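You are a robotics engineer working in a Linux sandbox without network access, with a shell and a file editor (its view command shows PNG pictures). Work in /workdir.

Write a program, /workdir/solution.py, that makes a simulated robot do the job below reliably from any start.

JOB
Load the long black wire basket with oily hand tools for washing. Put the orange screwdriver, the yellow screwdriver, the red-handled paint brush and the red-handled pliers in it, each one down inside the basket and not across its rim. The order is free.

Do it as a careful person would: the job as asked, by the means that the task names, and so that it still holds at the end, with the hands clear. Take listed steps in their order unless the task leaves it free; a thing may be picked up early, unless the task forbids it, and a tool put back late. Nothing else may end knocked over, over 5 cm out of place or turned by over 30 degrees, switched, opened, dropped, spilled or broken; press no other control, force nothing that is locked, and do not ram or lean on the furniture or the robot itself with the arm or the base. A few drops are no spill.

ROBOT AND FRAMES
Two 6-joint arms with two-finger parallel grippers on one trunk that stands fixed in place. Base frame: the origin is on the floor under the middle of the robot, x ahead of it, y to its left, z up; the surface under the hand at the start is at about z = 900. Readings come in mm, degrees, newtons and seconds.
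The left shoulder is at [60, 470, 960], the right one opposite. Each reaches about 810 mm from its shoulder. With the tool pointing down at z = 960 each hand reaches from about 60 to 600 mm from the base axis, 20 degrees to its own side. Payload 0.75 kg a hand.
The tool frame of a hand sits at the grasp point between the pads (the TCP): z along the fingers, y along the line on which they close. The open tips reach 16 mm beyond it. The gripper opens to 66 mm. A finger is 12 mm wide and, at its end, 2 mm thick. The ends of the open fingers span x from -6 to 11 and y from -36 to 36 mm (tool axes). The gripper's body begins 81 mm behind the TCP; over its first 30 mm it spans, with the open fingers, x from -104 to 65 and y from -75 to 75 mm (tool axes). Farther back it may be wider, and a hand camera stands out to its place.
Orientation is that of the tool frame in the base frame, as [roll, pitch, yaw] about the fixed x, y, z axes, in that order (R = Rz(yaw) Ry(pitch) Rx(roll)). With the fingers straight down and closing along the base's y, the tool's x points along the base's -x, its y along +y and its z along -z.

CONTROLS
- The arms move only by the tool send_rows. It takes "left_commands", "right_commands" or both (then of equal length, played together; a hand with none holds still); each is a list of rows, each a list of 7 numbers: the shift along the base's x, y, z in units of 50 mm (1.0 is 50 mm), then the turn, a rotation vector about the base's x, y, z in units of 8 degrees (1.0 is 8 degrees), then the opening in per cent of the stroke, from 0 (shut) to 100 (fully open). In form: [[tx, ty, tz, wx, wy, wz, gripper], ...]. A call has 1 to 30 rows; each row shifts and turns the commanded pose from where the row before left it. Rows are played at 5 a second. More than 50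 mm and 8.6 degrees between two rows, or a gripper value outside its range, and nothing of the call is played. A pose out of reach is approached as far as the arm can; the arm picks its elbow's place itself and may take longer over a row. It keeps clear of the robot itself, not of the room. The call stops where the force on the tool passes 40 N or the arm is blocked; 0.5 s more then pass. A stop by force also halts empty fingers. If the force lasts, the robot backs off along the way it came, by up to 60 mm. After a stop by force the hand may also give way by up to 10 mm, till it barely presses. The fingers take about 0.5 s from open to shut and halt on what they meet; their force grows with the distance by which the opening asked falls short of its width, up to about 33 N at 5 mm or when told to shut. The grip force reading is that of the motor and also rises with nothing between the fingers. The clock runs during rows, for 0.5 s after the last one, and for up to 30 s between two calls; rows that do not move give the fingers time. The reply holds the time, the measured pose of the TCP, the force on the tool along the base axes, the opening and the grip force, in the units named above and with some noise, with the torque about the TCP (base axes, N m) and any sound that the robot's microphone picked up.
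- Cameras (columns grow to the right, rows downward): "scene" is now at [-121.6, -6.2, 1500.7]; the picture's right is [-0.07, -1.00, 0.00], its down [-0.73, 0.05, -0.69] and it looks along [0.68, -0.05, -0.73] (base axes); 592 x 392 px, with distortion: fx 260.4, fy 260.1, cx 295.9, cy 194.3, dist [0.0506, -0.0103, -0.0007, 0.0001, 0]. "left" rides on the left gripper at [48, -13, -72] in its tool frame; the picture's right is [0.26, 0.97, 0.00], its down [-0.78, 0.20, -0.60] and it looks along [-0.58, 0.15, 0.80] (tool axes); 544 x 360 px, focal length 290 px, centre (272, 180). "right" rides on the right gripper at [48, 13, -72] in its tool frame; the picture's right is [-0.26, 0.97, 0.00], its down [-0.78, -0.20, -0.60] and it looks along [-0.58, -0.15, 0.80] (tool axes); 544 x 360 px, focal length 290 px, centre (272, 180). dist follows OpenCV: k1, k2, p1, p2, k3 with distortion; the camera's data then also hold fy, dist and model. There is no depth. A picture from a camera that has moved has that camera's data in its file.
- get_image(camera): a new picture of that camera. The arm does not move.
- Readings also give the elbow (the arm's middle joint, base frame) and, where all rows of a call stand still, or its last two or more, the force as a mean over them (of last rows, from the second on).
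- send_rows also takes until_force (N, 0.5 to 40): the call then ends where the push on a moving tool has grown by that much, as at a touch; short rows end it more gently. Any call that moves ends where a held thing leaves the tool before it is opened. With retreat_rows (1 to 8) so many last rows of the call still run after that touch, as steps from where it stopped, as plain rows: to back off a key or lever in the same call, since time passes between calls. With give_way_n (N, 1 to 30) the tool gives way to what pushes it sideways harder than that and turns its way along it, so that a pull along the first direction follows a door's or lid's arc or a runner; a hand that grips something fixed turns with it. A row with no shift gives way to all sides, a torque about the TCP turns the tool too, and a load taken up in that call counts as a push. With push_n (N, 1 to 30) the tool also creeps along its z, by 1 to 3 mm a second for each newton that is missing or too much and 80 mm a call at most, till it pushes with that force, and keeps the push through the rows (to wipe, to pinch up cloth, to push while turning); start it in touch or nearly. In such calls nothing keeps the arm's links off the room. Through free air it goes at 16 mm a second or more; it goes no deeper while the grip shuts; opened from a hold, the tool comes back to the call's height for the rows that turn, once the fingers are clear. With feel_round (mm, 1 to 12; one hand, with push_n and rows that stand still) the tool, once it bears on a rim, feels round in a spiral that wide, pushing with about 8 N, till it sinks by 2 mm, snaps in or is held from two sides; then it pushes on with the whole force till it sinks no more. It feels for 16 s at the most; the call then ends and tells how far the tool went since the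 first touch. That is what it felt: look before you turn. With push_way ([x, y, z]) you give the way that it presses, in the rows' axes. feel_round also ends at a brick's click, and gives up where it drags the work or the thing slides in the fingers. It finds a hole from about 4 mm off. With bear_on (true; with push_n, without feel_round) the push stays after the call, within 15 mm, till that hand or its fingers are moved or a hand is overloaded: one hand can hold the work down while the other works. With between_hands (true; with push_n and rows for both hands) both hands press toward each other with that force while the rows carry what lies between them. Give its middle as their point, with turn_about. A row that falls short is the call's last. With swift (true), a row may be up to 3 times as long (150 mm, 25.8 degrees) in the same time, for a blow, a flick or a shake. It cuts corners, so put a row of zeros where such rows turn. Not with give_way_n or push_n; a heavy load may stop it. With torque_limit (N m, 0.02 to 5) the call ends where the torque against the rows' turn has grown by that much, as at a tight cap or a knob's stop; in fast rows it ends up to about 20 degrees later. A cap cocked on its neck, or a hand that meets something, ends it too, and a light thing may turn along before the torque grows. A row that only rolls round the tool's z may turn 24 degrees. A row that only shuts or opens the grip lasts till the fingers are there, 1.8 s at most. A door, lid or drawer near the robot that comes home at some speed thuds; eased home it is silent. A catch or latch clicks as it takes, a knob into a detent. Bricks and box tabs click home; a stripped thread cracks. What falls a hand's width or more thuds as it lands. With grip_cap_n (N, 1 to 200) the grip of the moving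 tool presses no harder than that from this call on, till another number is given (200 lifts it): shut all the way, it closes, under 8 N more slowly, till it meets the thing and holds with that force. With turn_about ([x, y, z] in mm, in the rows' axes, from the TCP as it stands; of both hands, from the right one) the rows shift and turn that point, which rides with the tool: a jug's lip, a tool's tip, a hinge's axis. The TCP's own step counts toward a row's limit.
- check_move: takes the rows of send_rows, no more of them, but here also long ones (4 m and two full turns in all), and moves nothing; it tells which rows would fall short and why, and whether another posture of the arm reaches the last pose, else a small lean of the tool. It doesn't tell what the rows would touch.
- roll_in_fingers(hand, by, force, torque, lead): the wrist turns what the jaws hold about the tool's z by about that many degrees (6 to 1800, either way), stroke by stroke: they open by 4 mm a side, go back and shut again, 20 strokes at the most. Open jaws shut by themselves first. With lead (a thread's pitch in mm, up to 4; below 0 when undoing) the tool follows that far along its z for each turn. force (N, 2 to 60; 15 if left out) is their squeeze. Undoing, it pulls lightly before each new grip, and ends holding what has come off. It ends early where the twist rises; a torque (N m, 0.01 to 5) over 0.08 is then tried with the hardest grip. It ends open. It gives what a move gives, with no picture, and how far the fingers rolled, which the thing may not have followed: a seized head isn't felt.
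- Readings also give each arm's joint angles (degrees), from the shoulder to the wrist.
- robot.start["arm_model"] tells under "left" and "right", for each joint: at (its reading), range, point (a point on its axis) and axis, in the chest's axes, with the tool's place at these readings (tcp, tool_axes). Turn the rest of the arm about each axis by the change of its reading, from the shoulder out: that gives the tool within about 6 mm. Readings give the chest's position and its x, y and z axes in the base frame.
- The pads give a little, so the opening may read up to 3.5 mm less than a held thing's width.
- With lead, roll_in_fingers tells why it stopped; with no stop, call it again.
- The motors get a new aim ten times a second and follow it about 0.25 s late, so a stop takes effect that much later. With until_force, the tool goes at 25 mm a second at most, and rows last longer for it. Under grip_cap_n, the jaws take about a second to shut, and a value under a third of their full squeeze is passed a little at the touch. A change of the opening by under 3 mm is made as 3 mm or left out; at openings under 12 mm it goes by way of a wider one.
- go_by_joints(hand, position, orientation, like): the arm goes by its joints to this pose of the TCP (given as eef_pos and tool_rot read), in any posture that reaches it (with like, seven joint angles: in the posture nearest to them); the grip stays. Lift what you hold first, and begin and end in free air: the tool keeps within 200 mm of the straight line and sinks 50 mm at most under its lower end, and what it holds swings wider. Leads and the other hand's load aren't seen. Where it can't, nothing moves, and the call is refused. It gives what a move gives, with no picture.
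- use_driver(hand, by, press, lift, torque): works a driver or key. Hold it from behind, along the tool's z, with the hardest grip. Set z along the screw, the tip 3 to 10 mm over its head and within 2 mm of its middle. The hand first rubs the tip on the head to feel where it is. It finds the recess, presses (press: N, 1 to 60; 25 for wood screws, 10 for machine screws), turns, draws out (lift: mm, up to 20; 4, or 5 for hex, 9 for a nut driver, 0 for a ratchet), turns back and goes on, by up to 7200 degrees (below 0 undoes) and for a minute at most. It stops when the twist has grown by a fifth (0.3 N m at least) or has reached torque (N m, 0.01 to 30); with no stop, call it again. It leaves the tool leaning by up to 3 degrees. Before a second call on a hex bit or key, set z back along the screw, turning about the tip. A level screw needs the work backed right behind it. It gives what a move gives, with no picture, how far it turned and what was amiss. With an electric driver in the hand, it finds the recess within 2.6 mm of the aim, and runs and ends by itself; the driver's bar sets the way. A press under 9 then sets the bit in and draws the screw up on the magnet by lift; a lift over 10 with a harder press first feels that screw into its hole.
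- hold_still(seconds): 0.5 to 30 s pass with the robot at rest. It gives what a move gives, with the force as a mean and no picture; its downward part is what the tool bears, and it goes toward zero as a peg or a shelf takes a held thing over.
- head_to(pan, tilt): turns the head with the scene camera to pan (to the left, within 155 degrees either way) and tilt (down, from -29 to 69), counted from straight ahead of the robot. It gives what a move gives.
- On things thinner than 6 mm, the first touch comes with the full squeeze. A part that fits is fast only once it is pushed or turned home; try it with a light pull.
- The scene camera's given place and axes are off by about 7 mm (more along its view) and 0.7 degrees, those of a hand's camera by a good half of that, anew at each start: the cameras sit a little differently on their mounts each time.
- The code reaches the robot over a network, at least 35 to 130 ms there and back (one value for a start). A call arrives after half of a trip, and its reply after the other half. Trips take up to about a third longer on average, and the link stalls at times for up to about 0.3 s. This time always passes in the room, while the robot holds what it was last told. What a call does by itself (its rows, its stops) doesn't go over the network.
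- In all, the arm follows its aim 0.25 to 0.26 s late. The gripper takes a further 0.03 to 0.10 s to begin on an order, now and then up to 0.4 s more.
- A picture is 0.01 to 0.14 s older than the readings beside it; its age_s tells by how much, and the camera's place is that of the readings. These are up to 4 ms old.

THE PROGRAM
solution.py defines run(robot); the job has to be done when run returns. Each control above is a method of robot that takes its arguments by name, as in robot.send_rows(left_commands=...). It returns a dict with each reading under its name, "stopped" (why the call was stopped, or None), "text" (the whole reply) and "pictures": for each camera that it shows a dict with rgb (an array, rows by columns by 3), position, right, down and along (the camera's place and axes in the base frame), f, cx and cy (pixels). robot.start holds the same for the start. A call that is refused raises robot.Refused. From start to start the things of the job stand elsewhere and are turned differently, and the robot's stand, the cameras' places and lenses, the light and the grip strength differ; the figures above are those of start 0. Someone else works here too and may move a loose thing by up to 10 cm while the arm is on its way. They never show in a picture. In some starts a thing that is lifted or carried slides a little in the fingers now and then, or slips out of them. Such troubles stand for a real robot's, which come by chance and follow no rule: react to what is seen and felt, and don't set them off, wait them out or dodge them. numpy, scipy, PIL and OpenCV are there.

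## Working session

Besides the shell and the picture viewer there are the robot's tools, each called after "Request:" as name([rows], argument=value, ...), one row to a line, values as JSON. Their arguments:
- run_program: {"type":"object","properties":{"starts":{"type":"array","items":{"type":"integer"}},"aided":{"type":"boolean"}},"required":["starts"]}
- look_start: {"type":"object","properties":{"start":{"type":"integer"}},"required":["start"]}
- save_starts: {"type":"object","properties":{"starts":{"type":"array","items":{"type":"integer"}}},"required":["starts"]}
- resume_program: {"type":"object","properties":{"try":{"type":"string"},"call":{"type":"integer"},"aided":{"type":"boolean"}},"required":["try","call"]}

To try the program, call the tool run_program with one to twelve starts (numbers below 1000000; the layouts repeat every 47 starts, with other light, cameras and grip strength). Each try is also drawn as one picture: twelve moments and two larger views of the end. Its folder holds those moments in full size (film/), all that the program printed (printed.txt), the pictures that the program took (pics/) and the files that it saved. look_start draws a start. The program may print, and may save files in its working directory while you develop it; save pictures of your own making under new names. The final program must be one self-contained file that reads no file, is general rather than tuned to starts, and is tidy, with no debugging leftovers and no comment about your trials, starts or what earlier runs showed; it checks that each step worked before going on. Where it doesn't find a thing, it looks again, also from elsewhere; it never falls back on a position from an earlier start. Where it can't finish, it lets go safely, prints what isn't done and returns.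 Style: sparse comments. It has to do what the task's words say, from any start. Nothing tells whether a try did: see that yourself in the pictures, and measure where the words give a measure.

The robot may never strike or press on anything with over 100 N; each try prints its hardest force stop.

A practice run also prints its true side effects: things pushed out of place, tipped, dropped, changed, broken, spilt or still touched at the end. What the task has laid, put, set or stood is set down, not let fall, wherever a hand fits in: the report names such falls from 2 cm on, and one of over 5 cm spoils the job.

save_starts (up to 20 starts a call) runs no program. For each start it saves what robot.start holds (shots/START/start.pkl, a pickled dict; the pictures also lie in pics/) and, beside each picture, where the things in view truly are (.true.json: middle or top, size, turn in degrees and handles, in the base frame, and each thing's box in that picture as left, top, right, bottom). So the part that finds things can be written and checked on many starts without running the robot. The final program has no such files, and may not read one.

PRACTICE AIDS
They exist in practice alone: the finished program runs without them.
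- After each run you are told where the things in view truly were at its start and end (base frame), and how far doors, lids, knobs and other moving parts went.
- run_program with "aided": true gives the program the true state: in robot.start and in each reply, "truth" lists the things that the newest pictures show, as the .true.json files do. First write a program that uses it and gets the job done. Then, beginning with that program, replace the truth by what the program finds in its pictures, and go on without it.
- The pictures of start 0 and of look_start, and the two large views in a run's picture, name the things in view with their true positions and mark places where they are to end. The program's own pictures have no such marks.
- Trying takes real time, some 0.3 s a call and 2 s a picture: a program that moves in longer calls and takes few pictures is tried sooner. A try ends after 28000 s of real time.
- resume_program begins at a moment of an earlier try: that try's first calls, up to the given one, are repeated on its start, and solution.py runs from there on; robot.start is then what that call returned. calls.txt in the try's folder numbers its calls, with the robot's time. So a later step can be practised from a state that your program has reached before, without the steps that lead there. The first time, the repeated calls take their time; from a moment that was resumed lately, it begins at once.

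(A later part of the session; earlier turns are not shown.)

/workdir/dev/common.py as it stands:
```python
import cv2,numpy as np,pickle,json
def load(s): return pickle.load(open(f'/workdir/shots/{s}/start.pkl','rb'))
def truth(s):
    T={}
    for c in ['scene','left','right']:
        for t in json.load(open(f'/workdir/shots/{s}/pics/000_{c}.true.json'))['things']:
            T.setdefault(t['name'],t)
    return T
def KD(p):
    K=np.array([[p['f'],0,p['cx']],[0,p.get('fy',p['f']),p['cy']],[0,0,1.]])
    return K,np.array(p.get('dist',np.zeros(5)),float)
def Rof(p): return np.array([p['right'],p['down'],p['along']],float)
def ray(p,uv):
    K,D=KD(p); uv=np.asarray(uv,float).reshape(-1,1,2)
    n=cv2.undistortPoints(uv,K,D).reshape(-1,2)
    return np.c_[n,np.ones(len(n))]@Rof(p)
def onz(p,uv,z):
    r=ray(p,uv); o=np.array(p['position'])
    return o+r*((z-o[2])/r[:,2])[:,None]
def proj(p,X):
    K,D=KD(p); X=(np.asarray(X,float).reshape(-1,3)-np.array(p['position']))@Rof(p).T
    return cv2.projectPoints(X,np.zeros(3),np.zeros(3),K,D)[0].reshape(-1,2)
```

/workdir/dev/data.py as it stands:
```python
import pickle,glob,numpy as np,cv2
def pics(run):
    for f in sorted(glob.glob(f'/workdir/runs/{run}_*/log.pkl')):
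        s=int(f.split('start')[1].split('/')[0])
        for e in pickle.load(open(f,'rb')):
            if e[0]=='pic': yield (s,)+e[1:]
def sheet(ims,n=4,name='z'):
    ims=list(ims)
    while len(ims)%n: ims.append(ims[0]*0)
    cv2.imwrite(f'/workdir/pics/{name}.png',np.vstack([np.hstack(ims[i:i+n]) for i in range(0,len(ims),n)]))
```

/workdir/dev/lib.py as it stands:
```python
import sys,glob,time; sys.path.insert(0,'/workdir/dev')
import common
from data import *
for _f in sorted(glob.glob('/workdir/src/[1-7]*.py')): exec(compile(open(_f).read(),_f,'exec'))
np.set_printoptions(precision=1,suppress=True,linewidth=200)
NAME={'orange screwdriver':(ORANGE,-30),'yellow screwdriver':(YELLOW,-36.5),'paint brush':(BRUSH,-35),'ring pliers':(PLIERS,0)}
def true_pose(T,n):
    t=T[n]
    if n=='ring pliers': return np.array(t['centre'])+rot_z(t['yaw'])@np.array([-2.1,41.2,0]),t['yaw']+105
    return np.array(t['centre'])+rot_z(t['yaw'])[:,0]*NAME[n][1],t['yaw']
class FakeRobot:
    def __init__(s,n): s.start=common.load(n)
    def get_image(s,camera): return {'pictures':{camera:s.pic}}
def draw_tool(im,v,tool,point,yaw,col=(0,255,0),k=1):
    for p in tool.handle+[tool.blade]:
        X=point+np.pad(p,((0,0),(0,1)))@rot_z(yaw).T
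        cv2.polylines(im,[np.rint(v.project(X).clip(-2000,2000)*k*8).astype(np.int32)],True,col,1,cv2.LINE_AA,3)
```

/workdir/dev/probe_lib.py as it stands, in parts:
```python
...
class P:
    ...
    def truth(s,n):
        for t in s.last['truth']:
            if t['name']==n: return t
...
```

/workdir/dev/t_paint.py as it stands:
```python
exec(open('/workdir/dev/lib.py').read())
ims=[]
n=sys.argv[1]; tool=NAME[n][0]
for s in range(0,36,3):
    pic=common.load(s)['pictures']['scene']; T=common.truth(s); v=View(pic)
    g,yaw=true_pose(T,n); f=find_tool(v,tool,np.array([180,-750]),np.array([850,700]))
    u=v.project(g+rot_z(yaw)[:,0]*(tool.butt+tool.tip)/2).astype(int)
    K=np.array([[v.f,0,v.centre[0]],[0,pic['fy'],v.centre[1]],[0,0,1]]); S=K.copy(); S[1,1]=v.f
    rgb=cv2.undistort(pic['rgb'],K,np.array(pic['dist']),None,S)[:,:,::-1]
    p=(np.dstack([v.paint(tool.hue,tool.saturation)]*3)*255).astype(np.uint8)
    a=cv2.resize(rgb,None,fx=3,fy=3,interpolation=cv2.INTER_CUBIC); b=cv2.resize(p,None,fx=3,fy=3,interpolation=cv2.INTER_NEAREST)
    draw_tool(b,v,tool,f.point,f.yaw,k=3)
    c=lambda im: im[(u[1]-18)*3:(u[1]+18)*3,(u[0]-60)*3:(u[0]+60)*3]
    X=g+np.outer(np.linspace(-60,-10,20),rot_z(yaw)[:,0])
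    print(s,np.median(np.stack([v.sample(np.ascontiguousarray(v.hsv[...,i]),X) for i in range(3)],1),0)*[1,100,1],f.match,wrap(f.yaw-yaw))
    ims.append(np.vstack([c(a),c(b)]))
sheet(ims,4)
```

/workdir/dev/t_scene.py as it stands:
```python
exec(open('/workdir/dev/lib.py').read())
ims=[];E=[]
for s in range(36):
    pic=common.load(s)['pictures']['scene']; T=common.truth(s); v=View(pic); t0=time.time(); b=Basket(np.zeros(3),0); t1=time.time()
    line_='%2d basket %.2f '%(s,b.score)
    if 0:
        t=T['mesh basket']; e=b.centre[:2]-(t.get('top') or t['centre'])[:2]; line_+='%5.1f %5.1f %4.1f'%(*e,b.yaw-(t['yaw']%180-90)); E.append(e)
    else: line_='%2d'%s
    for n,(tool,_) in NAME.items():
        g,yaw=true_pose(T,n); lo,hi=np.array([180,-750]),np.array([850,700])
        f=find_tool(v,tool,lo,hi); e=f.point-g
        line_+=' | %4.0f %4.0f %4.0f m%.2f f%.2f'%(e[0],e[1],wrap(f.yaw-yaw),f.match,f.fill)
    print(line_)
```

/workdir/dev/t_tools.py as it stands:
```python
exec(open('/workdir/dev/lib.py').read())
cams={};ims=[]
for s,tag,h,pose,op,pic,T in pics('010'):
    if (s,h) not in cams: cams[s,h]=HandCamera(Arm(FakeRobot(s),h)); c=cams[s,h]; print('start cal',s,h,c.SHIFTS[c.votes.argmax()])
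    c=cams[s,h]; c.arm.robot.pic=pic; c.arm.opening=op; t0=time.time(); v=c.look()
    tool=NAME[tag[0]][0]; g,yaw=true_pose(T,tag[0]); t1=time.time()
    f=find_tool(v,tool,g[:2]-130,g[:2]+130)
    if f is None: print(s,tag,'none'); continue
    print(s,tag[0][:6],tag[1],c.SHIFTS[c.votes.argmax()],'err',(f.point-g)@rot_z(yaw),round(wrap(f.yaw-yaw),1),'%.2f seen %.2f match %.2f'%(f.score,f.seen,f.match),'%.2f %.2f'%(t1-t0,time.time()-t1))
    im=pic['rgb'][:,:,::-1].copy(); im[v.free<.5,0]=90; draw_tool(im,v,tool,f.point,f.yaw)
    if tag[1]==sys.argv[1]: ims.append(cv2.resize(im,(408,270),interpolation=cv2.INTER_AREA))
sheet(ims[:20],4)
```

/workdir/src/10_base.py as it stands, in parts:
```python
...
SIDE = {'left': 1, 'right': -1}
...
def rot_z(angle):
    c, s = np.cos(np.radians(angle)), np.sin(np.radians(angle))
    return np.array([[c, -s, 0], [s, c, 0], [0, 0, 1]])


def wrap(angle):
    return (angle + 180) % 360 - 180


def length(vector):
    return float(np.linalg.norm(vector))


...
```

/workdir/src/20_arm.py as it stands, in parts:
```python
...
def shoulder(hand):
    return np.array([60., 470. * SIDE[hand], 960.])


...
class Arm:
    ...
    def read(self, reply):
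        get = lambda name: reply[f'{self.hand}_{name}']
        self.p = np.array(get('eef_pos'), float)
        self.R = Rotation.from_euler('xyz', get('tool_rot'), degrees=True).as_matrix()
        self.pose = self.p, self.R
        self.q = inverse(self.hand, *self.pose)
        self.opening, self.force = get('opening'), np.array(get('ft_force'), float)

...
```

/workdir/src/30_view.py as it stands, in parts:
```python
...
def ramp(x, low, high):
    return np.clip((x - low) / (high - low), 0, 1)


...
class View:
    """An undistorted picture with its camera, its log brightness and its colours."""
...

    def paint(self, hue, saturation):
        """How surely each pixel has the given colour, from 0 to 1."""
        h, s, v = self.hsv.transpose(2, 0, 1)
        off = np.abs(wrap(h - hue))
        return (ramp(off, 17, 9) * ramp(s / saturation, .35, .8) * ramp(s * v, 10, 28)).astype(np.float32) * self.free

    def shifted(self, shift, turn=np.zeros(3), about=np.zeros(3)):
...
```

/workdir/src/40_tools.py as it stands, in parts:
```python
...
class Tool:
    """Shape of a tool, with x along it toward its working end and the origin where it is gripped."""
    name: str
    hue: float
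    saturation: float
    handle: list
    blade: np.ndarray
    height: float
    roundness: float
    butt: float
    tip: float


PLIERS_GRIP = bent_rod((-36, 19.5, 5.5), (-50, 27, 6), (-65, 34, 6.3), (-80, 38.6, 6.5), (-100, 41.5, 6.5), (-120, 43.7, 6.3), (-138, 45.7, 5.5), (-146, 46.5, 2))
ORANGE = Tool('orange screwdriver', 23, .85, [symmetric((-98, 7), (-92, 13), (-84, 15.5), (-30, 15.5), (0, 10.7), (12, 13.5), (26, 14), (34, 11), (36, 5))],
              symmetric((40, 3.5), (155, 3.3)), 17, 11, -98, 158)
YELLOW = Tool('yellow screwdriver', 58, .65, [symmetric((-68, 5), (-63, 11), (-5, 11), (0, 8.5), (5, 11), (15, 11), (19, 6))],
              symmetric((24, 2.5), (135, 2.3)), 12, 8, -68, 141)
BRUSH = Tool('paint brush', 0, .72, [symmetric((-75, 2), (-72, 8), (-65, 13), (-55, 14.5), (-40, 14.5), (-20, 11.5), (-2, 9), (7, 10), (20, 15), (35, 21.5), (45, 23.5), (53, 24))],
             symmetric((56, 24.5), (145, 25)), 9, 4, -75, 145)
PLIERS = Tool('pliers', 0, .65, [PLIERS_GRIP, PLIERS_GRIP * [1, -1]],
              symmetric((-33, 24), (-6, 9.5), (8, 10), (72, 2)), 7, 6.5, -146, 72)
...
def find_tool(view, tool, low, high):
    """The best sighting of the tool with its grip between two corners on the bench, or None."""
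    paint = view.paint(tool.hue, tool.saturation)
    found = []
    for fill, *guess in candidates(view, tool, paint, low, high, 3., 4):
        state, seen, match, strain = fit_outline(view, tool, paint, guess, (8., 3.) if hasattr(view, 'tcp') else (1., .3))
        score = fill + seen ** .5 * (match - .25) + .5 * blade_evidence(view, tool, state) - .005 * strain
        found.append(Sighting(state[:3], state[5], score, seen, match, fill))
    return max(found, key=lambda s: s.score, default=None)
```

```bash
cd /workdir && python3 - <<'E'
import re
p='src/30_view.py'; s=open(p).read()
s=s.replace('''    def paint(self, hue, saturation):
        """How surely each pixel has the given colour, from 0 to 1."""
        h, s, v = self.hsv.transpose(2, 0, 1)
        off = np.abs(wrap(h - hue))
        return (ramp(off, 17, 9) * ramp(s / saturation, .35, .8) * ramp(s * v, 10, 28)).astype(np.float32) * self.free
''','''    def paint(self, tool):
        """How surely each pixel has the colour of the tool's handle, from 0 to 1."""
        h, s, v = self.hsv.transpose(2, 0, 1)
        off = np.maximum(tool.hues[0] - wrap(h), wrap(h) - tool.hues[1])
        sure = (ramp(off, 8, 0) * ramp(s / tool.saturation, .35, .8) * ramp(s * v, 10, 28)).astype(np.float32)
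        return cv2.morphologyEx(sure, cv2.MORPH_CLOSE, np.ones((3, 3))) * self.free
''')
open(p,'w').write(s)
p='src/40_tools.py'; s=open(p).read()
s=s.replace("    hue: float\n","    hues: tuple\n").replace("screwdriver', 23, .85","screwdriver', (19, 36), .8").replace("screwdriver', 58, .65","screwdriver', (49, 67), .65").replace("brush', 0, .72","brush', (-9, 9), .72").replace("pliers', 0, .65","pliers', (-9, 9), .65").replace("view.paint(tool.hue, tool.saturation)","view.paint(tool)")
open(p,'w').write(s)
E
sed -i 's/v.paint(tool.hue,tool.saturation)/v.paint(tool)/' dev/t_paint.py
(python3 dev/t_scene.py > /tmp/scene.txt &  python3 dev/t_tools.py x 2>/dev/null > /tmp/hand.txt; wait); cat /tmp/scene.txt; grep -v start /tmp/hand.txt | cut -c1-110; nproc
```

```text
 0 |   10   -1    2 m0.41 f0.65 |    5   10    1 m0.72 f0.70 |   10   -6   -1 m0.44 f0.67 |    0    7    1 m0.72 f0.59
 1 |    2    9   -0 m0.39 f0.50 |   -1    9    7 m0.63 f0.77 |   -0   12    1 m0.63 f0.78 |   -1   16    4 m0.51 f0.27
 2 |   19   12    3 m0.40 f0.51 |    7    6    4 m0.67 f0.79 |    8   17   -1 m0.68 f0.81 |   10    7    1 m0.70 f0.36
 3 |    3   -8    2 m0.45 f0.52 |    7   42 -179 m0.72 f0.74 |    5   -5    0 m0.68 f0.81 |    4  -11    1 m0.76 f0.48
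 4 |   -1   12   -3 m0.36 f0.54 |  -22  -35 -176 m0.65 f0.60 |   -1    8    1 m0.63 f0.65 |    5    6    4 m0.51 f0.13
 5 |   14   -3    1 m0.33 f0.32 |    4   -5    1 m0.79 f0.71 |    2    0    1 m0.55 f0.48 |   14   -4    4 m0.53 f0.48
 6 |   -9  -11    3 m0.47 f0.72 |  -10  -12    2 m0.71 f0.80 |  -14  -12   -0 m0.51 f0.69 |   -8  -10    4 m0.60 f0.51
 7 |   20   -5    2 m0.42 f0.59 |   -1   40 -179 m0.91 f0.90 |   20    9    1 m0.57 f0.62 |   35  -18    1 m0.57 f0.29
 8 |   -5   -0    1 m0.32 f0.44 |   -4   -7    7 m0.59 f0.69 |   -1    1   -2 m0.62 f0.70 |   -4   -8    3 m0.63 f0.14
 9 |   13   -3   -2 m0.55 f0.73 |   14    0    1 m0.92 f0.86 |   13   -1    0 m0.71 f0.80 |   11    3    4 m0.73 f0.70
10 |   26  -42 -170 m0.39 f0.46 |    9   14    3 m0.87 f0.81 |    7   37   -1 m0.55 f0.62 |   31    6    4 m0.79 f0.61
11 |   -5    5   -3 m0.42 f0.43 |   -5   14   -5 m0.61 f0.67 |   -5   -5    0 m0.57 f0.31 |   -3   12    2 m0.83 f0.62
12 |   11    2    2 m0.53 f0.65 |   18  -14    5 m0.67 f0.71 |   10    5    1 m0.57 f0.38 |   36   -6    2 m0.72 f0.59
13 |    7   -7    1 m0.51 f0.62 |   -4   -7    2 m0.78 f0.83 |    4  -11   -0 m0.67 f0.83 |   -1   -7    2 m0.79 f0.53
14 |   12   -9    4 m0.39 f0.48 |    5   -9    2 m0.71 f0.76 |   10   -3    0 m0.67 f0.78 |    8  -10    2 m0.76 f0.64
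15 |   17   68  179 m0.46 f0.58 |   -6    8    3 m0.68 f0.83 |    6   10   -2 m0.64 f0.77 |   -3   10    3 m0.85 f0.71
16 |   11    6    1 m0.50 f0.69 |   11   -3    2 m0.75 f0.77 |   -0    8   -0 m0.76 f0.82 |   16   -7    4 m0.67 f0.54
17 |    1   -9    3 m0.34 f0.50 |   -1   -3    4 m0.69 f0.79 |    2  -15    1 m0.52 f0.79 |   -0   -1    3 m0.82 f0.82
18 |    8    9    4 m0.47 f0.60 |    9   10    2 m0.76 f0.86 |    4   22   -1 m0.65 f0.80 |   14    9    4 m0.81 f0.78
19 |    9    4    1 m0.51 f0.62 |   16   52 -178 m0.83 f0.78 |    1    2    1 m0.74 f0.83 |    7    6    5 m0.75 f0.64
20 |   13  -12    0 m0.48 f0.62 |   17  -15    2 m0.92 f0.79 |    4  -10    2 m0.71 f0.64 |   40  -28    1 m0.85 f0.61
21 |   12   -7    0 m0.45 f0.58 |   10  -14    4 m0.78 f0.84 |   21    4    0 m0.63 f0.83 |   20  -10    4 m0.37 f0.22
22 |   16   -6   -0 m0.56 f0.73 |   10   -3   -0 m0.75 f0.79 |   10  -13   -0 m0.90 f0.82 |   12   -9    5 m0.43 f0.24
23 |  -19    4   -2 m0.24 f0.30 |    1    8    0 m0.74 f0.77 |    7   17   -1 m0.60 f0.73 |    0   -0    1 m0.71 f0.38
24 |  -10   -4   -8 m0.08 f0.30 |   -5   -4    6 m0.65 f0.73 |    7    4    0 m0.64 f0.77 |    7   -9    3 m0.68 f0.57
25 |  -14    3   -0 m0.39 f0.54 |  -17   10   -1 m0.89 f0.81 |  -16   -1   -0 m0.65 f0.60 |  -16   13    1 m0.60 f0.24
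26 |    5   -3    4 m0.30 f0.55 |    2    2    1 m0.82 f0.87 |   11   -4    0 m0.60 f0.56 |   12   -0    2 m0.76 f0.56
27 |   -3    2   -2 m0.41 f0.40 |   -6   -4    1 m0.72 f0.76 |    9   -1    0 m0.58 f0.81 |   -7   -8    1 m0.72 f0.66
28 |    5   -0   -1 m0.35 f0.60 |   27   44  179 m0.65 f0.62 |    4    1    1 m0.68 f0.82 |   16  -14    2 m0.65 f0.50
29 |    1   -6   -1 m0.37 f0.37 |   15   -7   -1 m0.68 f0.75 |   10   -8    2 m0.52 f0.78 |   29  -18    1 m0.88 f0.76
30 |   -2   -9    2 m0.42 f0.72 |   -3   42 -178 m0.74 f0.79 |   -6   -8   -0 m0.69 f0.77 |   -4  -12    2 m0.78 f0.49
31 |    6   11    1 m0.35 f0.44 |   14    3    2 m0.74 f0.79 |    6   19    2 m0.60 f0.61 |   21    7    1 m0.68 f0.43
32 |   -4   11   -2 m0.49 f0.63 |   -6   16    4 m0.75 f0.78 |  -10    9    1 m0.62 f0.46 |   -6   13    2 m0.78 f0.60
33 |   20  -70 -174 m0.35 f0.37 |   -2   -7   -4 m0.65 f0.76 |   14   -4    0 m0.60 f0.80 |   -3  -15    1 m0.75 f0.70
34 |  -18    5   -4 m0.38 f0.55 |  -15    2   -1 m0.60 f0.74 |  -12    2   -1 m0.87 f0.76 |   -9   -7    2 m0.77 f0.64
35 |   -6   -3    2 m0.56 f0.68 |   -9   -3   -0 m0.78 f0.77 |    2   -6    1 m0.62 f0.74 |   -2   -7    1 m0.83 f0.52
0 paint  far [ 3.   0.  -1.5] err [15.4 -8.6  9.5] -0.5 1.32 seen 0.75 match 0.92 0.07 0.11
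0 paint  near [ 3.   0.  -1.5] err [ 3.6 -6.8  2.8] -3.0 1.07 seen 0.61 match 0.93 0.08 0.11
0 orange far [-2.2 -5.2  7.5] err [ 0.   7.  -7.8] 0.3 1.68 seen 0.85 match 0.93 0.07 0.11
0 yellow far [-2.2 -5.2  7.5] err [ -6.5 -10.3  -4.5] -0.1 1.90 seen 1.00 match 0.97 0.07 0.09
0 yellow near [-2.2 -5.2  7.5] err [-4.2 -4.6 -2.5] -1.2 1.38 seen 0.70 match 0.93 0.08 0.12
0 ring p far [-2.2 -5.2  7.5] err [ 3.4 -7.3  0. ] 2.9 1.72 seen 1.00 match 0.92 0.10 0.11
0 ring p near [-2.2 -5.2  7.5] err [ 4.5 -2.1  4.3] 1.8 1.69 seen 0.96 match 0.95 0.09 0.11
12 paint  far [2.2 1.5 4.5] err [-3.3 -1.7 -7. ] 3.2 1.63 seen 1.00 match 0.82 0.08 0.11
12 paint  near [2.2 1.5 4.5] err [4.5 1.1 7.4] 2.8 1.12 seen 0.60 match 1.00 0.08 0.15
12 orange far [2.2 1.5 4.5] err [-7.7  7.8 -0.7] 3.9 1.71 seen 0.77 match 0.94 0.11 0.12
12 yellow far [-3.  0.  6.] err [9.9 1.4 3.3] -0.8 2.00 seen 1.00 match 0.98 0.08 0.09
12 yellow near [-3.  0.  6.] err [ 3.6  2.8 -3.6] -2.2 1.51 seen 0.73 match 0.93 0.07 0.11
12 ring p far [-3.  0.  6.] err [ 5.9 -2.  -1.8] 2.5 1.66 seen 1.00 match 0.88 0.12 0.13
12 ring p near [-3.  0.  6.] err [ 4.3  3.8 -0.4] 2.3 1.55 seen 1.00 match 0.86 0.10 0.12
16 paint  far [ 1.5  4.5 -1.5] err [-0.5 -4.4 -5.7] 1.4 1.18 seen 0.83 match 0.94 0.11 0.19
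16 paint  near [ 1.5  4.5 -1.5] err [ 4.1 -0.2  6.7] 1.8 1.02 seen 0.60 match 0.95 0.10 0.19
16 orange far [ 1.5 -1.5 -4.5] err [-9.   9.9 -4. ] 5.9 1.89 seen 1.00 match 0.84 0.09 0.14
16 yellow far [ 1.5 -1.5 -4.5] err [12.7  9.  -4.3] 7.3 1.73 seen 1.00 match 0.85 0.11 0.13
16 yellow near [ 1.5 -1.5 -4.5] err [ 0.8  7.9 -4.8] 9.0 1.44 seen 1.00 match 0.92 0.09 0.13
16 ring p far [ 1.5 -1.5 -4.5] err [-11.4 -10.6  10.1] 9.2 1.63 seen 1.00 match 0.93 0.11 0.21
16 ring p near [ 1.5 -1.5 -4.5] err [-0.6  0.9  7. ] 10.5 1.54 seen 0.82 match 0.96 0.11 0.19
2 paint  far [ 5.2 -3.  -4.5] err [-6.5 -2.7  6.1] 1.4 1.69 seen 1.00 match 0.94 0.10 0.18
2 paint  near [ 5.2 -3.  -4.5] err [-3.2 -2.5  7.3] 1.9 1.89 seen 0.90 match 1.00 0.12 0.19
2 orange far [ 0.8  3.  -3. ] err [-11.8  -8.8   2.5] -1.8 1.64 seen 0.80 match 0.77 0.11 0.18
2 yellow far [ 0.8  3.  -3. ] err [-10.4  -8.3  -1.8] -3.3 1.80 seen 1.00 match 0.92 0.11 0.14
2 yellow near [ 0.8  3.  -3. ] err [-6.9 -1.9 -4.7] -2.0 1.40 seen 1.00 match 0.91 0.11 0.13
2 ring p far [ 0.8  3.  -3. ] err [ 8.  12.1 -2.1] -1.0 1.70 seen 1.00 match 0.90 0.11 0.18
2 ring p near [ 0.8  3.  -3. ] err [2.3 1.8 2.2] 0.7 1.19 seen 0.50 match 0.94 0.11 0.16
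20 paint  far [-3.8 -3.   4.5] err [  6.  -10.   11.8] 1.0 1.33 seen 0.80 match 0.89 0.12 0.19
20 paint  near [-3.8 -3.   4.5] err [ 0.7 -3.   8. ] 2.4 1.08 seen 0.61 match 0.92 0.10 0.18
20 orange far [ 0.  -4.5  1.5] err [14.3 10.9 -5.6] -0.1 1.74 seen 1.00 match 0.84 0.12 0.16
20 yellow far [ 0.  -4.5  1.5] err [  2.4 -11.7  -2.8] 0.6 1.84 seen 1.00 match 0.93 0.12 0.14
20 yellow near [ 0.  -4.5  3. ] err [ 3.2 -3.5 -5.1] 1.1 1.35 seen 1.00 match 0.94 0.12 0.15
20 ring p far [ 0.  -4.5  1.5] err [-2.4 -6.7 -2.1] 3.6 1.07 seen 0.44 match 0.87 0.11 0.18
20 ring p near [ 0.  -4.5  1.5] err [ 1.8 -4.9  4.4] 0.0 0.65 seen 0.23 match 0.76 0.11 0.16
27 paint  far [ 0.8  0.  -3. ] err [-5.3  2.8  6.5] -0.8 1.24 seen 1.00 match 0.88 0.12 0.17
27 paint  near [ 0.8  0.  -3. ] err [0.1 1.2 5.6] -0.4 1.75 seen 0.90 match 1.00 0.11 0.19
27 orange far [ 0.8  0.  -3. ] err [10.4 -1.8 -6.5] 0.1 1.66 seen 0.89 match 0.89 0.11 0.16
27 yellow far [-6.   1.5  1.5] err [10.4 -0.3 -5. ] 1.7 1.68 seen 1.00 match 0.88 0.10 0.13
27 yellow near [-6.   1.5  1.5] err [ 1.5  2.  -4.3] 2.4 1.27 seen 1.00 match 0.95 0.11 0.16
27 ring p far [-6.   1.5  1.5] err [ 7.3  6.9 -1.3] 3.2 1.69 seen 1.00 match 0.92 0.11 0.18
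27 ring p near [-6.   1.5  1.5] err [4.2 3.7 2.8] 4.8 1.19 seen 0.56 match 0.92 0.11 0.16
34 paint  far [ 0.   0.8 -6. ] err [ 6.4  3.2 -0.9] 1.2 1.08 seen 1.00 match 0.76 0.11 0.16
34 paint  near [ 0.   0.8 -6. ] err [5.8 0.4 5. ] 0.2 0.92 seen 0.57 match 0.91 0.10 0.18
34 orange far [-3.  -0.8  0. ] err [ 2.5  5.6 -6.3] 1.6 1.81 seen 1.00 match 0.81 0.07 0.10
34 yellow far [-3.  -0.8  0. ] err [ 2.3  4.6 -8.2] 1.5 1.65 seen 1.00 match 0.94 0.07 0.08
34 yellow near [-3.  -0.8  0. ] err [ 2.5  3.5 -6.4] 2.1 1.48 seen 1.00 match 0.79 0.07 0.09
34 ring p far [-3.  -0.8  0. ] err [ 9.4 -4.3  1.4] 4.3 1.06 seen 0.35 match 0.92 0.08 0.14
34 ring p near [-3.  -0.8  0. ] err [6.1 1.  1.6] 4.2 0.96 seen 0.30 match 0.89 0.07 0.12
5 paint  far [ 0.8 -0.8  3. ] err [ 5.3 -3.1 -5.5] -3.4 1.30 seen 0.94 match 0.76 0.08 0.12
5 paint  near [ 0.8 -0.8  3. ] err [ 7.3 -3.7  5.3] -4.3 0.89 seen 0.61 match 0.79 0.08 0.13
5 orange far [ 0.   0.  -1.5] err [16.5  6.4 -3. ] -1.1 1.70 seen 1.00 match 0.88 0.07 0.09
5 yellow far [ 0.   0.  -1.5] err [-14.8   8.8   2.6] -1.0 1.69 seen 1.00 match 0.86 0.07 0.08
5 yellow near [ 0.   0.  -1.5] err [-15.5   1.4  -2.1] -2.5 1.52 seen 1.00 match 0.85 0.07 0.08
5 ring p far [ 0.   0.  -1.5] err [10.6 -3.7 -5.2] 2.3 1.56 seen 1.00 match 0.91 0.08 0.11
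5 ring p near [ 0.   0.8 -1.5] err [ 0.4  0.2 -5.8] 1.9 1.13 seen 0.50 match 0.98 0.08 0.10
2
```

```bash
cd /workdir && cat > /tmp/a.py <<'E'
exec(open('/workdir/dev/lib.py').read())
for s in range(36):
    T=common.truth(s); t=T['mesh basket']; c=np.array((t.get('top') or t['centre'])[:2]); yaw=t['yaw']%180-90
    l='%2d B %3.0f %4.0f %2.0f'%(s,*c,yaw)
    for h in ('left','right'):
        l+=' %s%3.0f'%(h[0],length(c+[0,80*SIDE[h]]-shoulder(h)[:2]))
    for n in NAME:
        g,y=true_pose(T,n); l+=' |%4.0f %4.0f %4.0f'%(g[0],g[1],wrap(y))
        if n[0]=='o': l+=' l%3.0f r%3.0f'%tuple(length((g-shoulder(h))[:2]) for h in('left','right'))
    g,y=true_pose(T,'ring pliers')
    l+=' d'+'/'.join('%3.0f'%length((g+rot_z(y)@[-57,b,0]-shoulder('right'))[:2]) for b in(-30,30))
    print(l)
E
python3 /tmp/a.py
```

```text
 0 B 445  -80  0 l608 r494 | 264    3   96 l510 r515 | 329 -357 -100 | 427  236   91 | 558 -446 -161 d547/562
 1 B 454  -58 -4 l597 r515 | 340  -86  -95 l622 r475 | 332 -516   92 | 421  260 -154 | 579 -395   84 d543/483
 2 B 495   70  0 l540 r633 | 379   64   97 l516 r622 | 334 -315   98 | 374  352    4 | 581 -356 -134 d567/597
 3 B 429 -108  2 l620 r464 | 295  -85   84 l602 r451 | 262 -303  -96 | 408  218 -168 | 501 -516 -150 d475/507
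 4 B 429  -78 -1 l596 r483 | 303   19 -106 l513 r546 | 272 -403   62 | 382  348   80 | 621 -458  -94 d539/598Traceback (most recent call last):
  File "/tmp/a.py", line 3, in <module>
    T=common.truth(s); t=T['mesh basket']; c=np.array((t.get('top') or t['centre'])[:2]); yaw=t['yaw']%180-90
                         ~^^^^^^^^^^^^^^^
KeyError: 'mesh basket'
```

```bash
cd /workdir && sed -i "s/T=common.truth(s); t=T\['mesh basket'\]; c=.*/T=common.truth(s); b=find_basket(View(common.load(s)['pictures']['scene'])); c=b.centre[:2]; yaw=b.yaw/" /tmp/a.py && python3 /tmp/a.py
```

```text
 0 B 459  -79 -1 l616 r506 | 264    3   96 l510 r515 | 329 -357 -100 | 427  236   91 | 558 -446 -161 d547/562
 1 B 456  -48 -5 l591 r523 | 340  -86  -95 l622 r475 | 332 -516   92 | 421  260 -154 | 579 -395   84 d543/483
 2 B 514   86  2 l546 r657 | 379   64   97 l516 r622 | 334 -315   98 | 374  352    4 | 581 -356 -134 d567/597
 3 B 432 -114  3 l626 r463 | 295  -85   84 l602 r451 | 262 -303  -96 | 408  218 -168 | 501 -516 -150 d475/507
 4 B 434  -68 -1 l592 r493 | 303   19 -106 l513 r546 | 272 -403   62 | 382  348   80 | 621 -458  -94 d539/598
 5 B 456  -86 -1 l619 r500 | 347  -46   86 l590 r512 | 275 -305  -56 | 294  216   96 | 550 -429  103 d532/474
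 6 B 487  -87  0 l640 r524 | 324  -64   99 l595 r484 | 416 -285   93 | 481  259   97 | 605 -424  102 d586/528
 7 B 457 -122  3 l648 r479 | 266 -104   87 l610 r420 | 282 -297  -68 | 332  353  -55 | 588 -526 -164 d574/595
 8 B 482  -56 -0 l614 r538 | 323  -28   73 l563 r515 | 379 -400   90 | 438  419  -85 | 644 -429 -123 d599/644
 9 B 457 -130  1 l655 r474 | 288  -90   61 l605 r443 | 320 -392  136 | 363  271 -151 | 560 -531  139 d568/537
10 B 512  -12  2 l605 r589 | 409   34   88 l558 r613 | 324 -261  -50 | 447  405  -78 | 686 -452  -49 d567/616
11 B 436  -82  1 l604 r486 | 280   -6 -101 l524 r514 | 325 -264 -124 | 359  257   92 | 652 -458    2 d536/535
12 B 465  -26  1 l581 r544 | 277   43  -60 l479 r557 | 348 -422   85 | 342  370  120 | 722 -369  178 d731/721
13 B 498  -90  0 l650 r532 | 386   15  -84 l560 r584 | 338 -383   97 | 443  233   57 | 579 -514   28 d492/456
14 B 496  -84  2 l645 r533 | 383 -124  104 l676 r473 | 397 -452  114 | 410  222 -167 | 614 -511  169 d616/610
15 B 492  -30  0 l603 r562 | 394  -38  -99 l608 r546 | 399 -348  107 | 448  404  -83 | 656 -409   -2 d539/548
16 B 457  -78  1 l613 r505 | 311    6 -114 l527 r539 | 332 -355  -97 | 326  296  -13 | 478 -461  101 d460/403
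17 B 416  -74  0 l585 r477 | 291  -17  102 l539 r508 | 276 -403   76 | 397  342  179 | 511 -483  153 d516/493
18 B 551   30  1 l609 r646 | 371   56  -65 l518 r611 | 418 -211  -68 | 438  486  -95 | 617 -352  163 d634/607
19 B 484 -120 -3 l663 r502 | 360  -69  -90 l617 r501 | 362 -391  -99 | 412  250   64 | 520 -446  125 d517/470
20 B 465 -143  2 l669 r474 | 282  -43  -91 l559 r481 | 271 -395  -53 | 382  295  -65 | 581 -546    3 d478/465
21 B 461  -86  0 l622 r504 | 291  -53   76 l572 r476 | 301 -388   90 | 426  254 -163 | 625 -472  113 d617/564
22 B 453  -92  0 l622 r493 | 299  -33 -109 l556 r498 | 284 -309 -107 | 341  233   40 | 577 -390  -75 d490/550
23 B 451 -124 -0 l646 r473 | 311 -117   86 l638 r433 | 349 -391  -88 | 311  314 -119 | 554 -552 -138 d517/561
24 B 495  -32  1 l606 r564 | 347  -11   87 l560 r542 | 380 -352   87 | 405  305 -151 | 683 -487  -49 d563/610
25 B 434   40  2 l512 r570 | 360  -19  -90 l574 r542 | 411 -335  160 | 326  297  -90 | 580 -506   47 d512/463
26 B 446 -130 -1 l647 r466 | 295  -70  100 l589 r464 | 291 -385  107 | 325  250  107 | 636 -453   19 d533/513
27 B 474  -48  1 l603 r537 | 331   76  -86 l478 r609 | 306 -416  -89 | 402  251  179 | 559 -461 -168 d551/561
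28 B 474 -179 -2 l704 r465 | 308  -42  -81 l569 r494 | 342 -338 -111 | 384  206   53 | 637 -558  -66 d528/581
29 B 456  -36  2 l581 r531 | 302  156  -81 l397 r671 | 369 -307 -175 | 379  333  177 | 594 -487   -1 d479/478
30 B 440 -100  3 l620 r477 | 276  -49  -63 l563 r473 | 303 -304  -92 | 299  225 -101 | 485 -522 -146 d455/491
31 B 515  -71  1 l648 r556 | 385    4  -88 l568 r575 | 308 -448   93 | 407  317  -33 | 588 -460 -157 d572/593
32 B 438  -73  0 l598 r493 | 302    4 -101 l525 r532 | 304 -475   91 | 278  318  -49 | 521 -499  -49 d401/447
33 B 430  -18  1 l551 r524 | 293  -60  103 l579 r471 | 353 -301 -148 | 413  339  170 | 532 -440 -174 d530/532
34 B 432 -130  1 l639 r454 | 328    2  -98 l540 r543 | 472 -412  175 | 326  180    4 | 701 -526  -23 d580/600
35 B 430 -114 -0 l626 r462 | 263    3  -76 l509 r515 | 269 -316  -96 | 367  259  152 | 587 -497   30 d500/464
```

```bash
cd /workdir && cat > /tmp/a.py <<'E'
exec(open('/workdir/dev/lib.py').read())
import json
def things(s):
    out=[]
    for f in glob.glob(f'/workdir/shots/{s}/pics/*.true.json'):
        for t in json.load(open(f))['things']:
            if 'size' in t and 'centre' in t and all(t['centre']!=o['centre'] for o in out): out.append(t)
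    return out
def dist(p,t):
    l=np.abs((p-np.array(t['centre']))@rot_z(t['yaw']))[:2]-np.array(t['size'][:2])/2
    return length(np.maximum(l,0))
for s in range(36):
    T=common.truth(s); th=things(s); l='%2d'%s
    for n in NAME:
        g,y=true_pose(T,n); ps=[g] if n[0]!='r' else [g+rot_z(y)@[-57,b,0] for b in(-30,30)]
        for p in ps:
            for tall in (0,1):
                d=sorted((dist(p,t),t['name']) for t in th if t['name']!=n and (t['foot_top_z'][1]>960)==tall)
                if d and d[0][0]<(150 if tall else 50): l+=' | %s:%s %.0f'%(n[:4],d[0][1][:9],d[0][0])
    print(l)
E
python3 /tmp/a.py
cat > /tmp/b.py <<'E'
exec(open('/workdir/dev/lib.py').read())
ims=[]
for s in (16,28,23,12):
    P=common.load(s)['pictures']
    for c in ('scene','right','left'): ims.append(cv2.resize(P[c]['rgb'][:,:,::-1],(500,331),interpolation=cv2.INTER_AREA))
sheet(ims,3)
E
python3 /tmp/b.py
```

```text
 0 | pain:funnel 96
 1
 2
 3 | oran:mesh bask 82 | yell:mesh bask 123 | pain:mesh bask 110 | ring:mesh bask 146
 4 | pain:funnel 141
 5
 6 | ring:valve bod 132
 7 | oran:mesh bask 109 | yell:mesh bask 110
 8 | pain:funnel 148
 9 | oran:mesh bask 106 | yell:mesh bask 87
10 | pain:funnel 135
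11
12 | yell:hex key 48
13 | ring:valve bod 50 | ring:valve bod 109
14 | oran:mesh bask 61 | yell:hex key 42 | pain:mesh bask 91
15 | yell:hex key 47 | pain:funnel 133 | ring:valve bod 134
16 | ring:valve bod 104 | ring:valve bod 103
17 | oran:mesh bask 80 | pain:funnel 130
18 | ring:valve bod 130
19 | oran:mesh bask 68 | yell:mesh bask 72 | ring:mesh bask 147
20 | oran:mesh bask 112 | yell:mesh bask 132
21 | pain:funnel 96 | ring:valve bod 137
22 | ring:spacer sl 14
23 | oran:mesh bask 83 | yell:mesh bask 63
24 | ring:valve bod 121
25 | ring:valve bod 46 | ring:valve bod 95
26 | oran:mesh bask 90 | yell:mesh bask 102 | ring:mesh bask 129
27
28 | oran:mesh bask 108 | yell:mesh bask 64 | ring:mesh bask 147
29 | pain:funnel 144 | ring:valve bod 57 | ring:valve bod 113
30 | ring:valve bod 149 | ring:valve bod 108
31 | oran:mesh bask 59 | ring:mesh bask 140
32 | oran:mesh bask 92 | ring:mesh bask 140
33 | pain:funnel 113
34 | oran:mesh bask 66 | yell:mesh bask 65 | pain:mesh bask 115
35 | oran:mesh bask 120 | yell:mesh bask 114
```

View /workdir/pics/z.png

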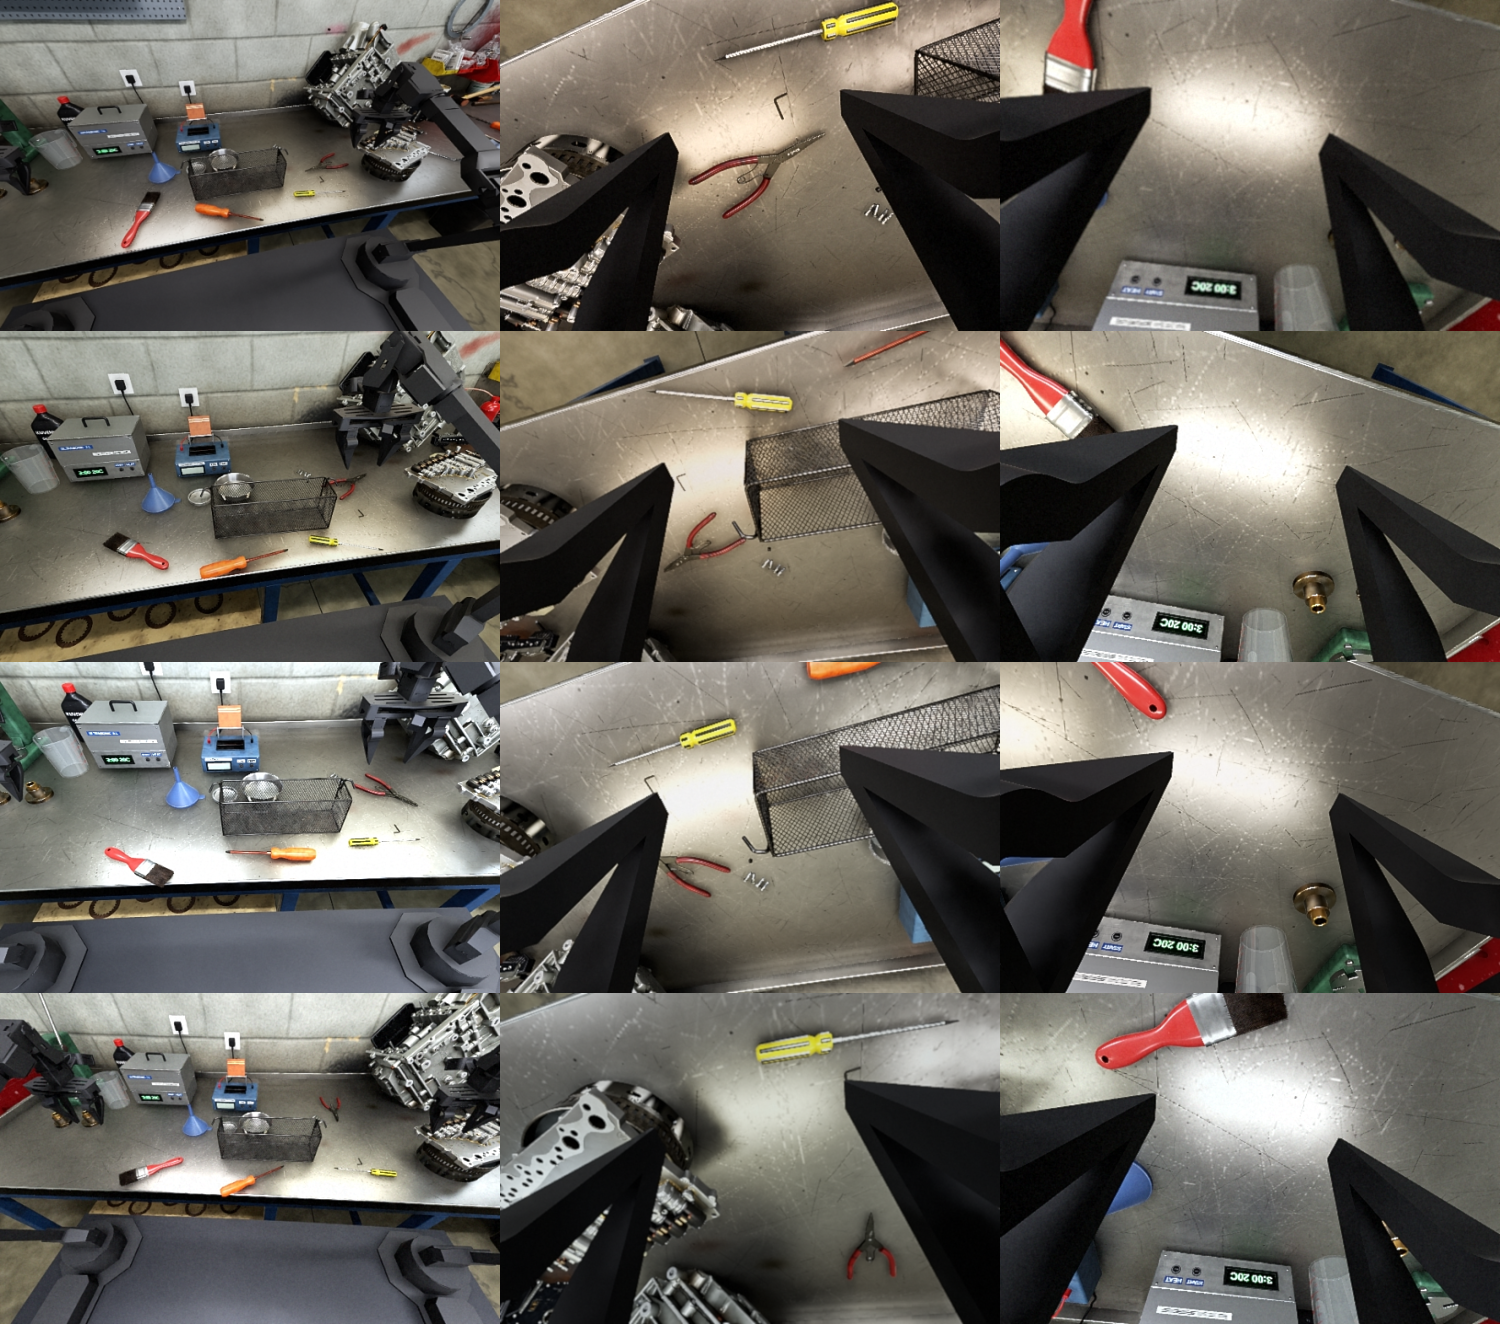

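```bash
cd /workdir && cat > dev/t_busy.py <<'E'
exec(open('/workdir/dev/lib.py').read())
from scipy import ndimage
def busy(view):
    g=cv2.GaussianBlur(view.light,(0,0),.8)
    edge=cv2.morphologyEx(g,cv2.MORPH_GRADIENT,np.ones((3,3)))
    s,v=view.hsv[...,1],view.hsv[...,2]
    odd=np.maximum(ramp(edge,.1,.25),np.maximum(ramp(s,.3,.45),ramp(v,45,30))).astype(np.float32)
    return odd
ims=[]
for s in (16,13,25,12):
    P=common.load(s)['pictures']
    for c in ('scene','right','left'):
        v=View(P[c]); b=busy(v); k=5 if c=='scene' else 13
        d=cv2.blur(b,(k,k))
        im=np.dstack([b,b,np.maximum(b,(d>.5)*.7)])*255
        ims.append(cv2.resize(im.astype(np.uint8),(500,331),interpolation=cv2.INTER_AREA))
sheet(ims,3)
E
python3 dev/t_busy.py
```

```text
(no output)
```

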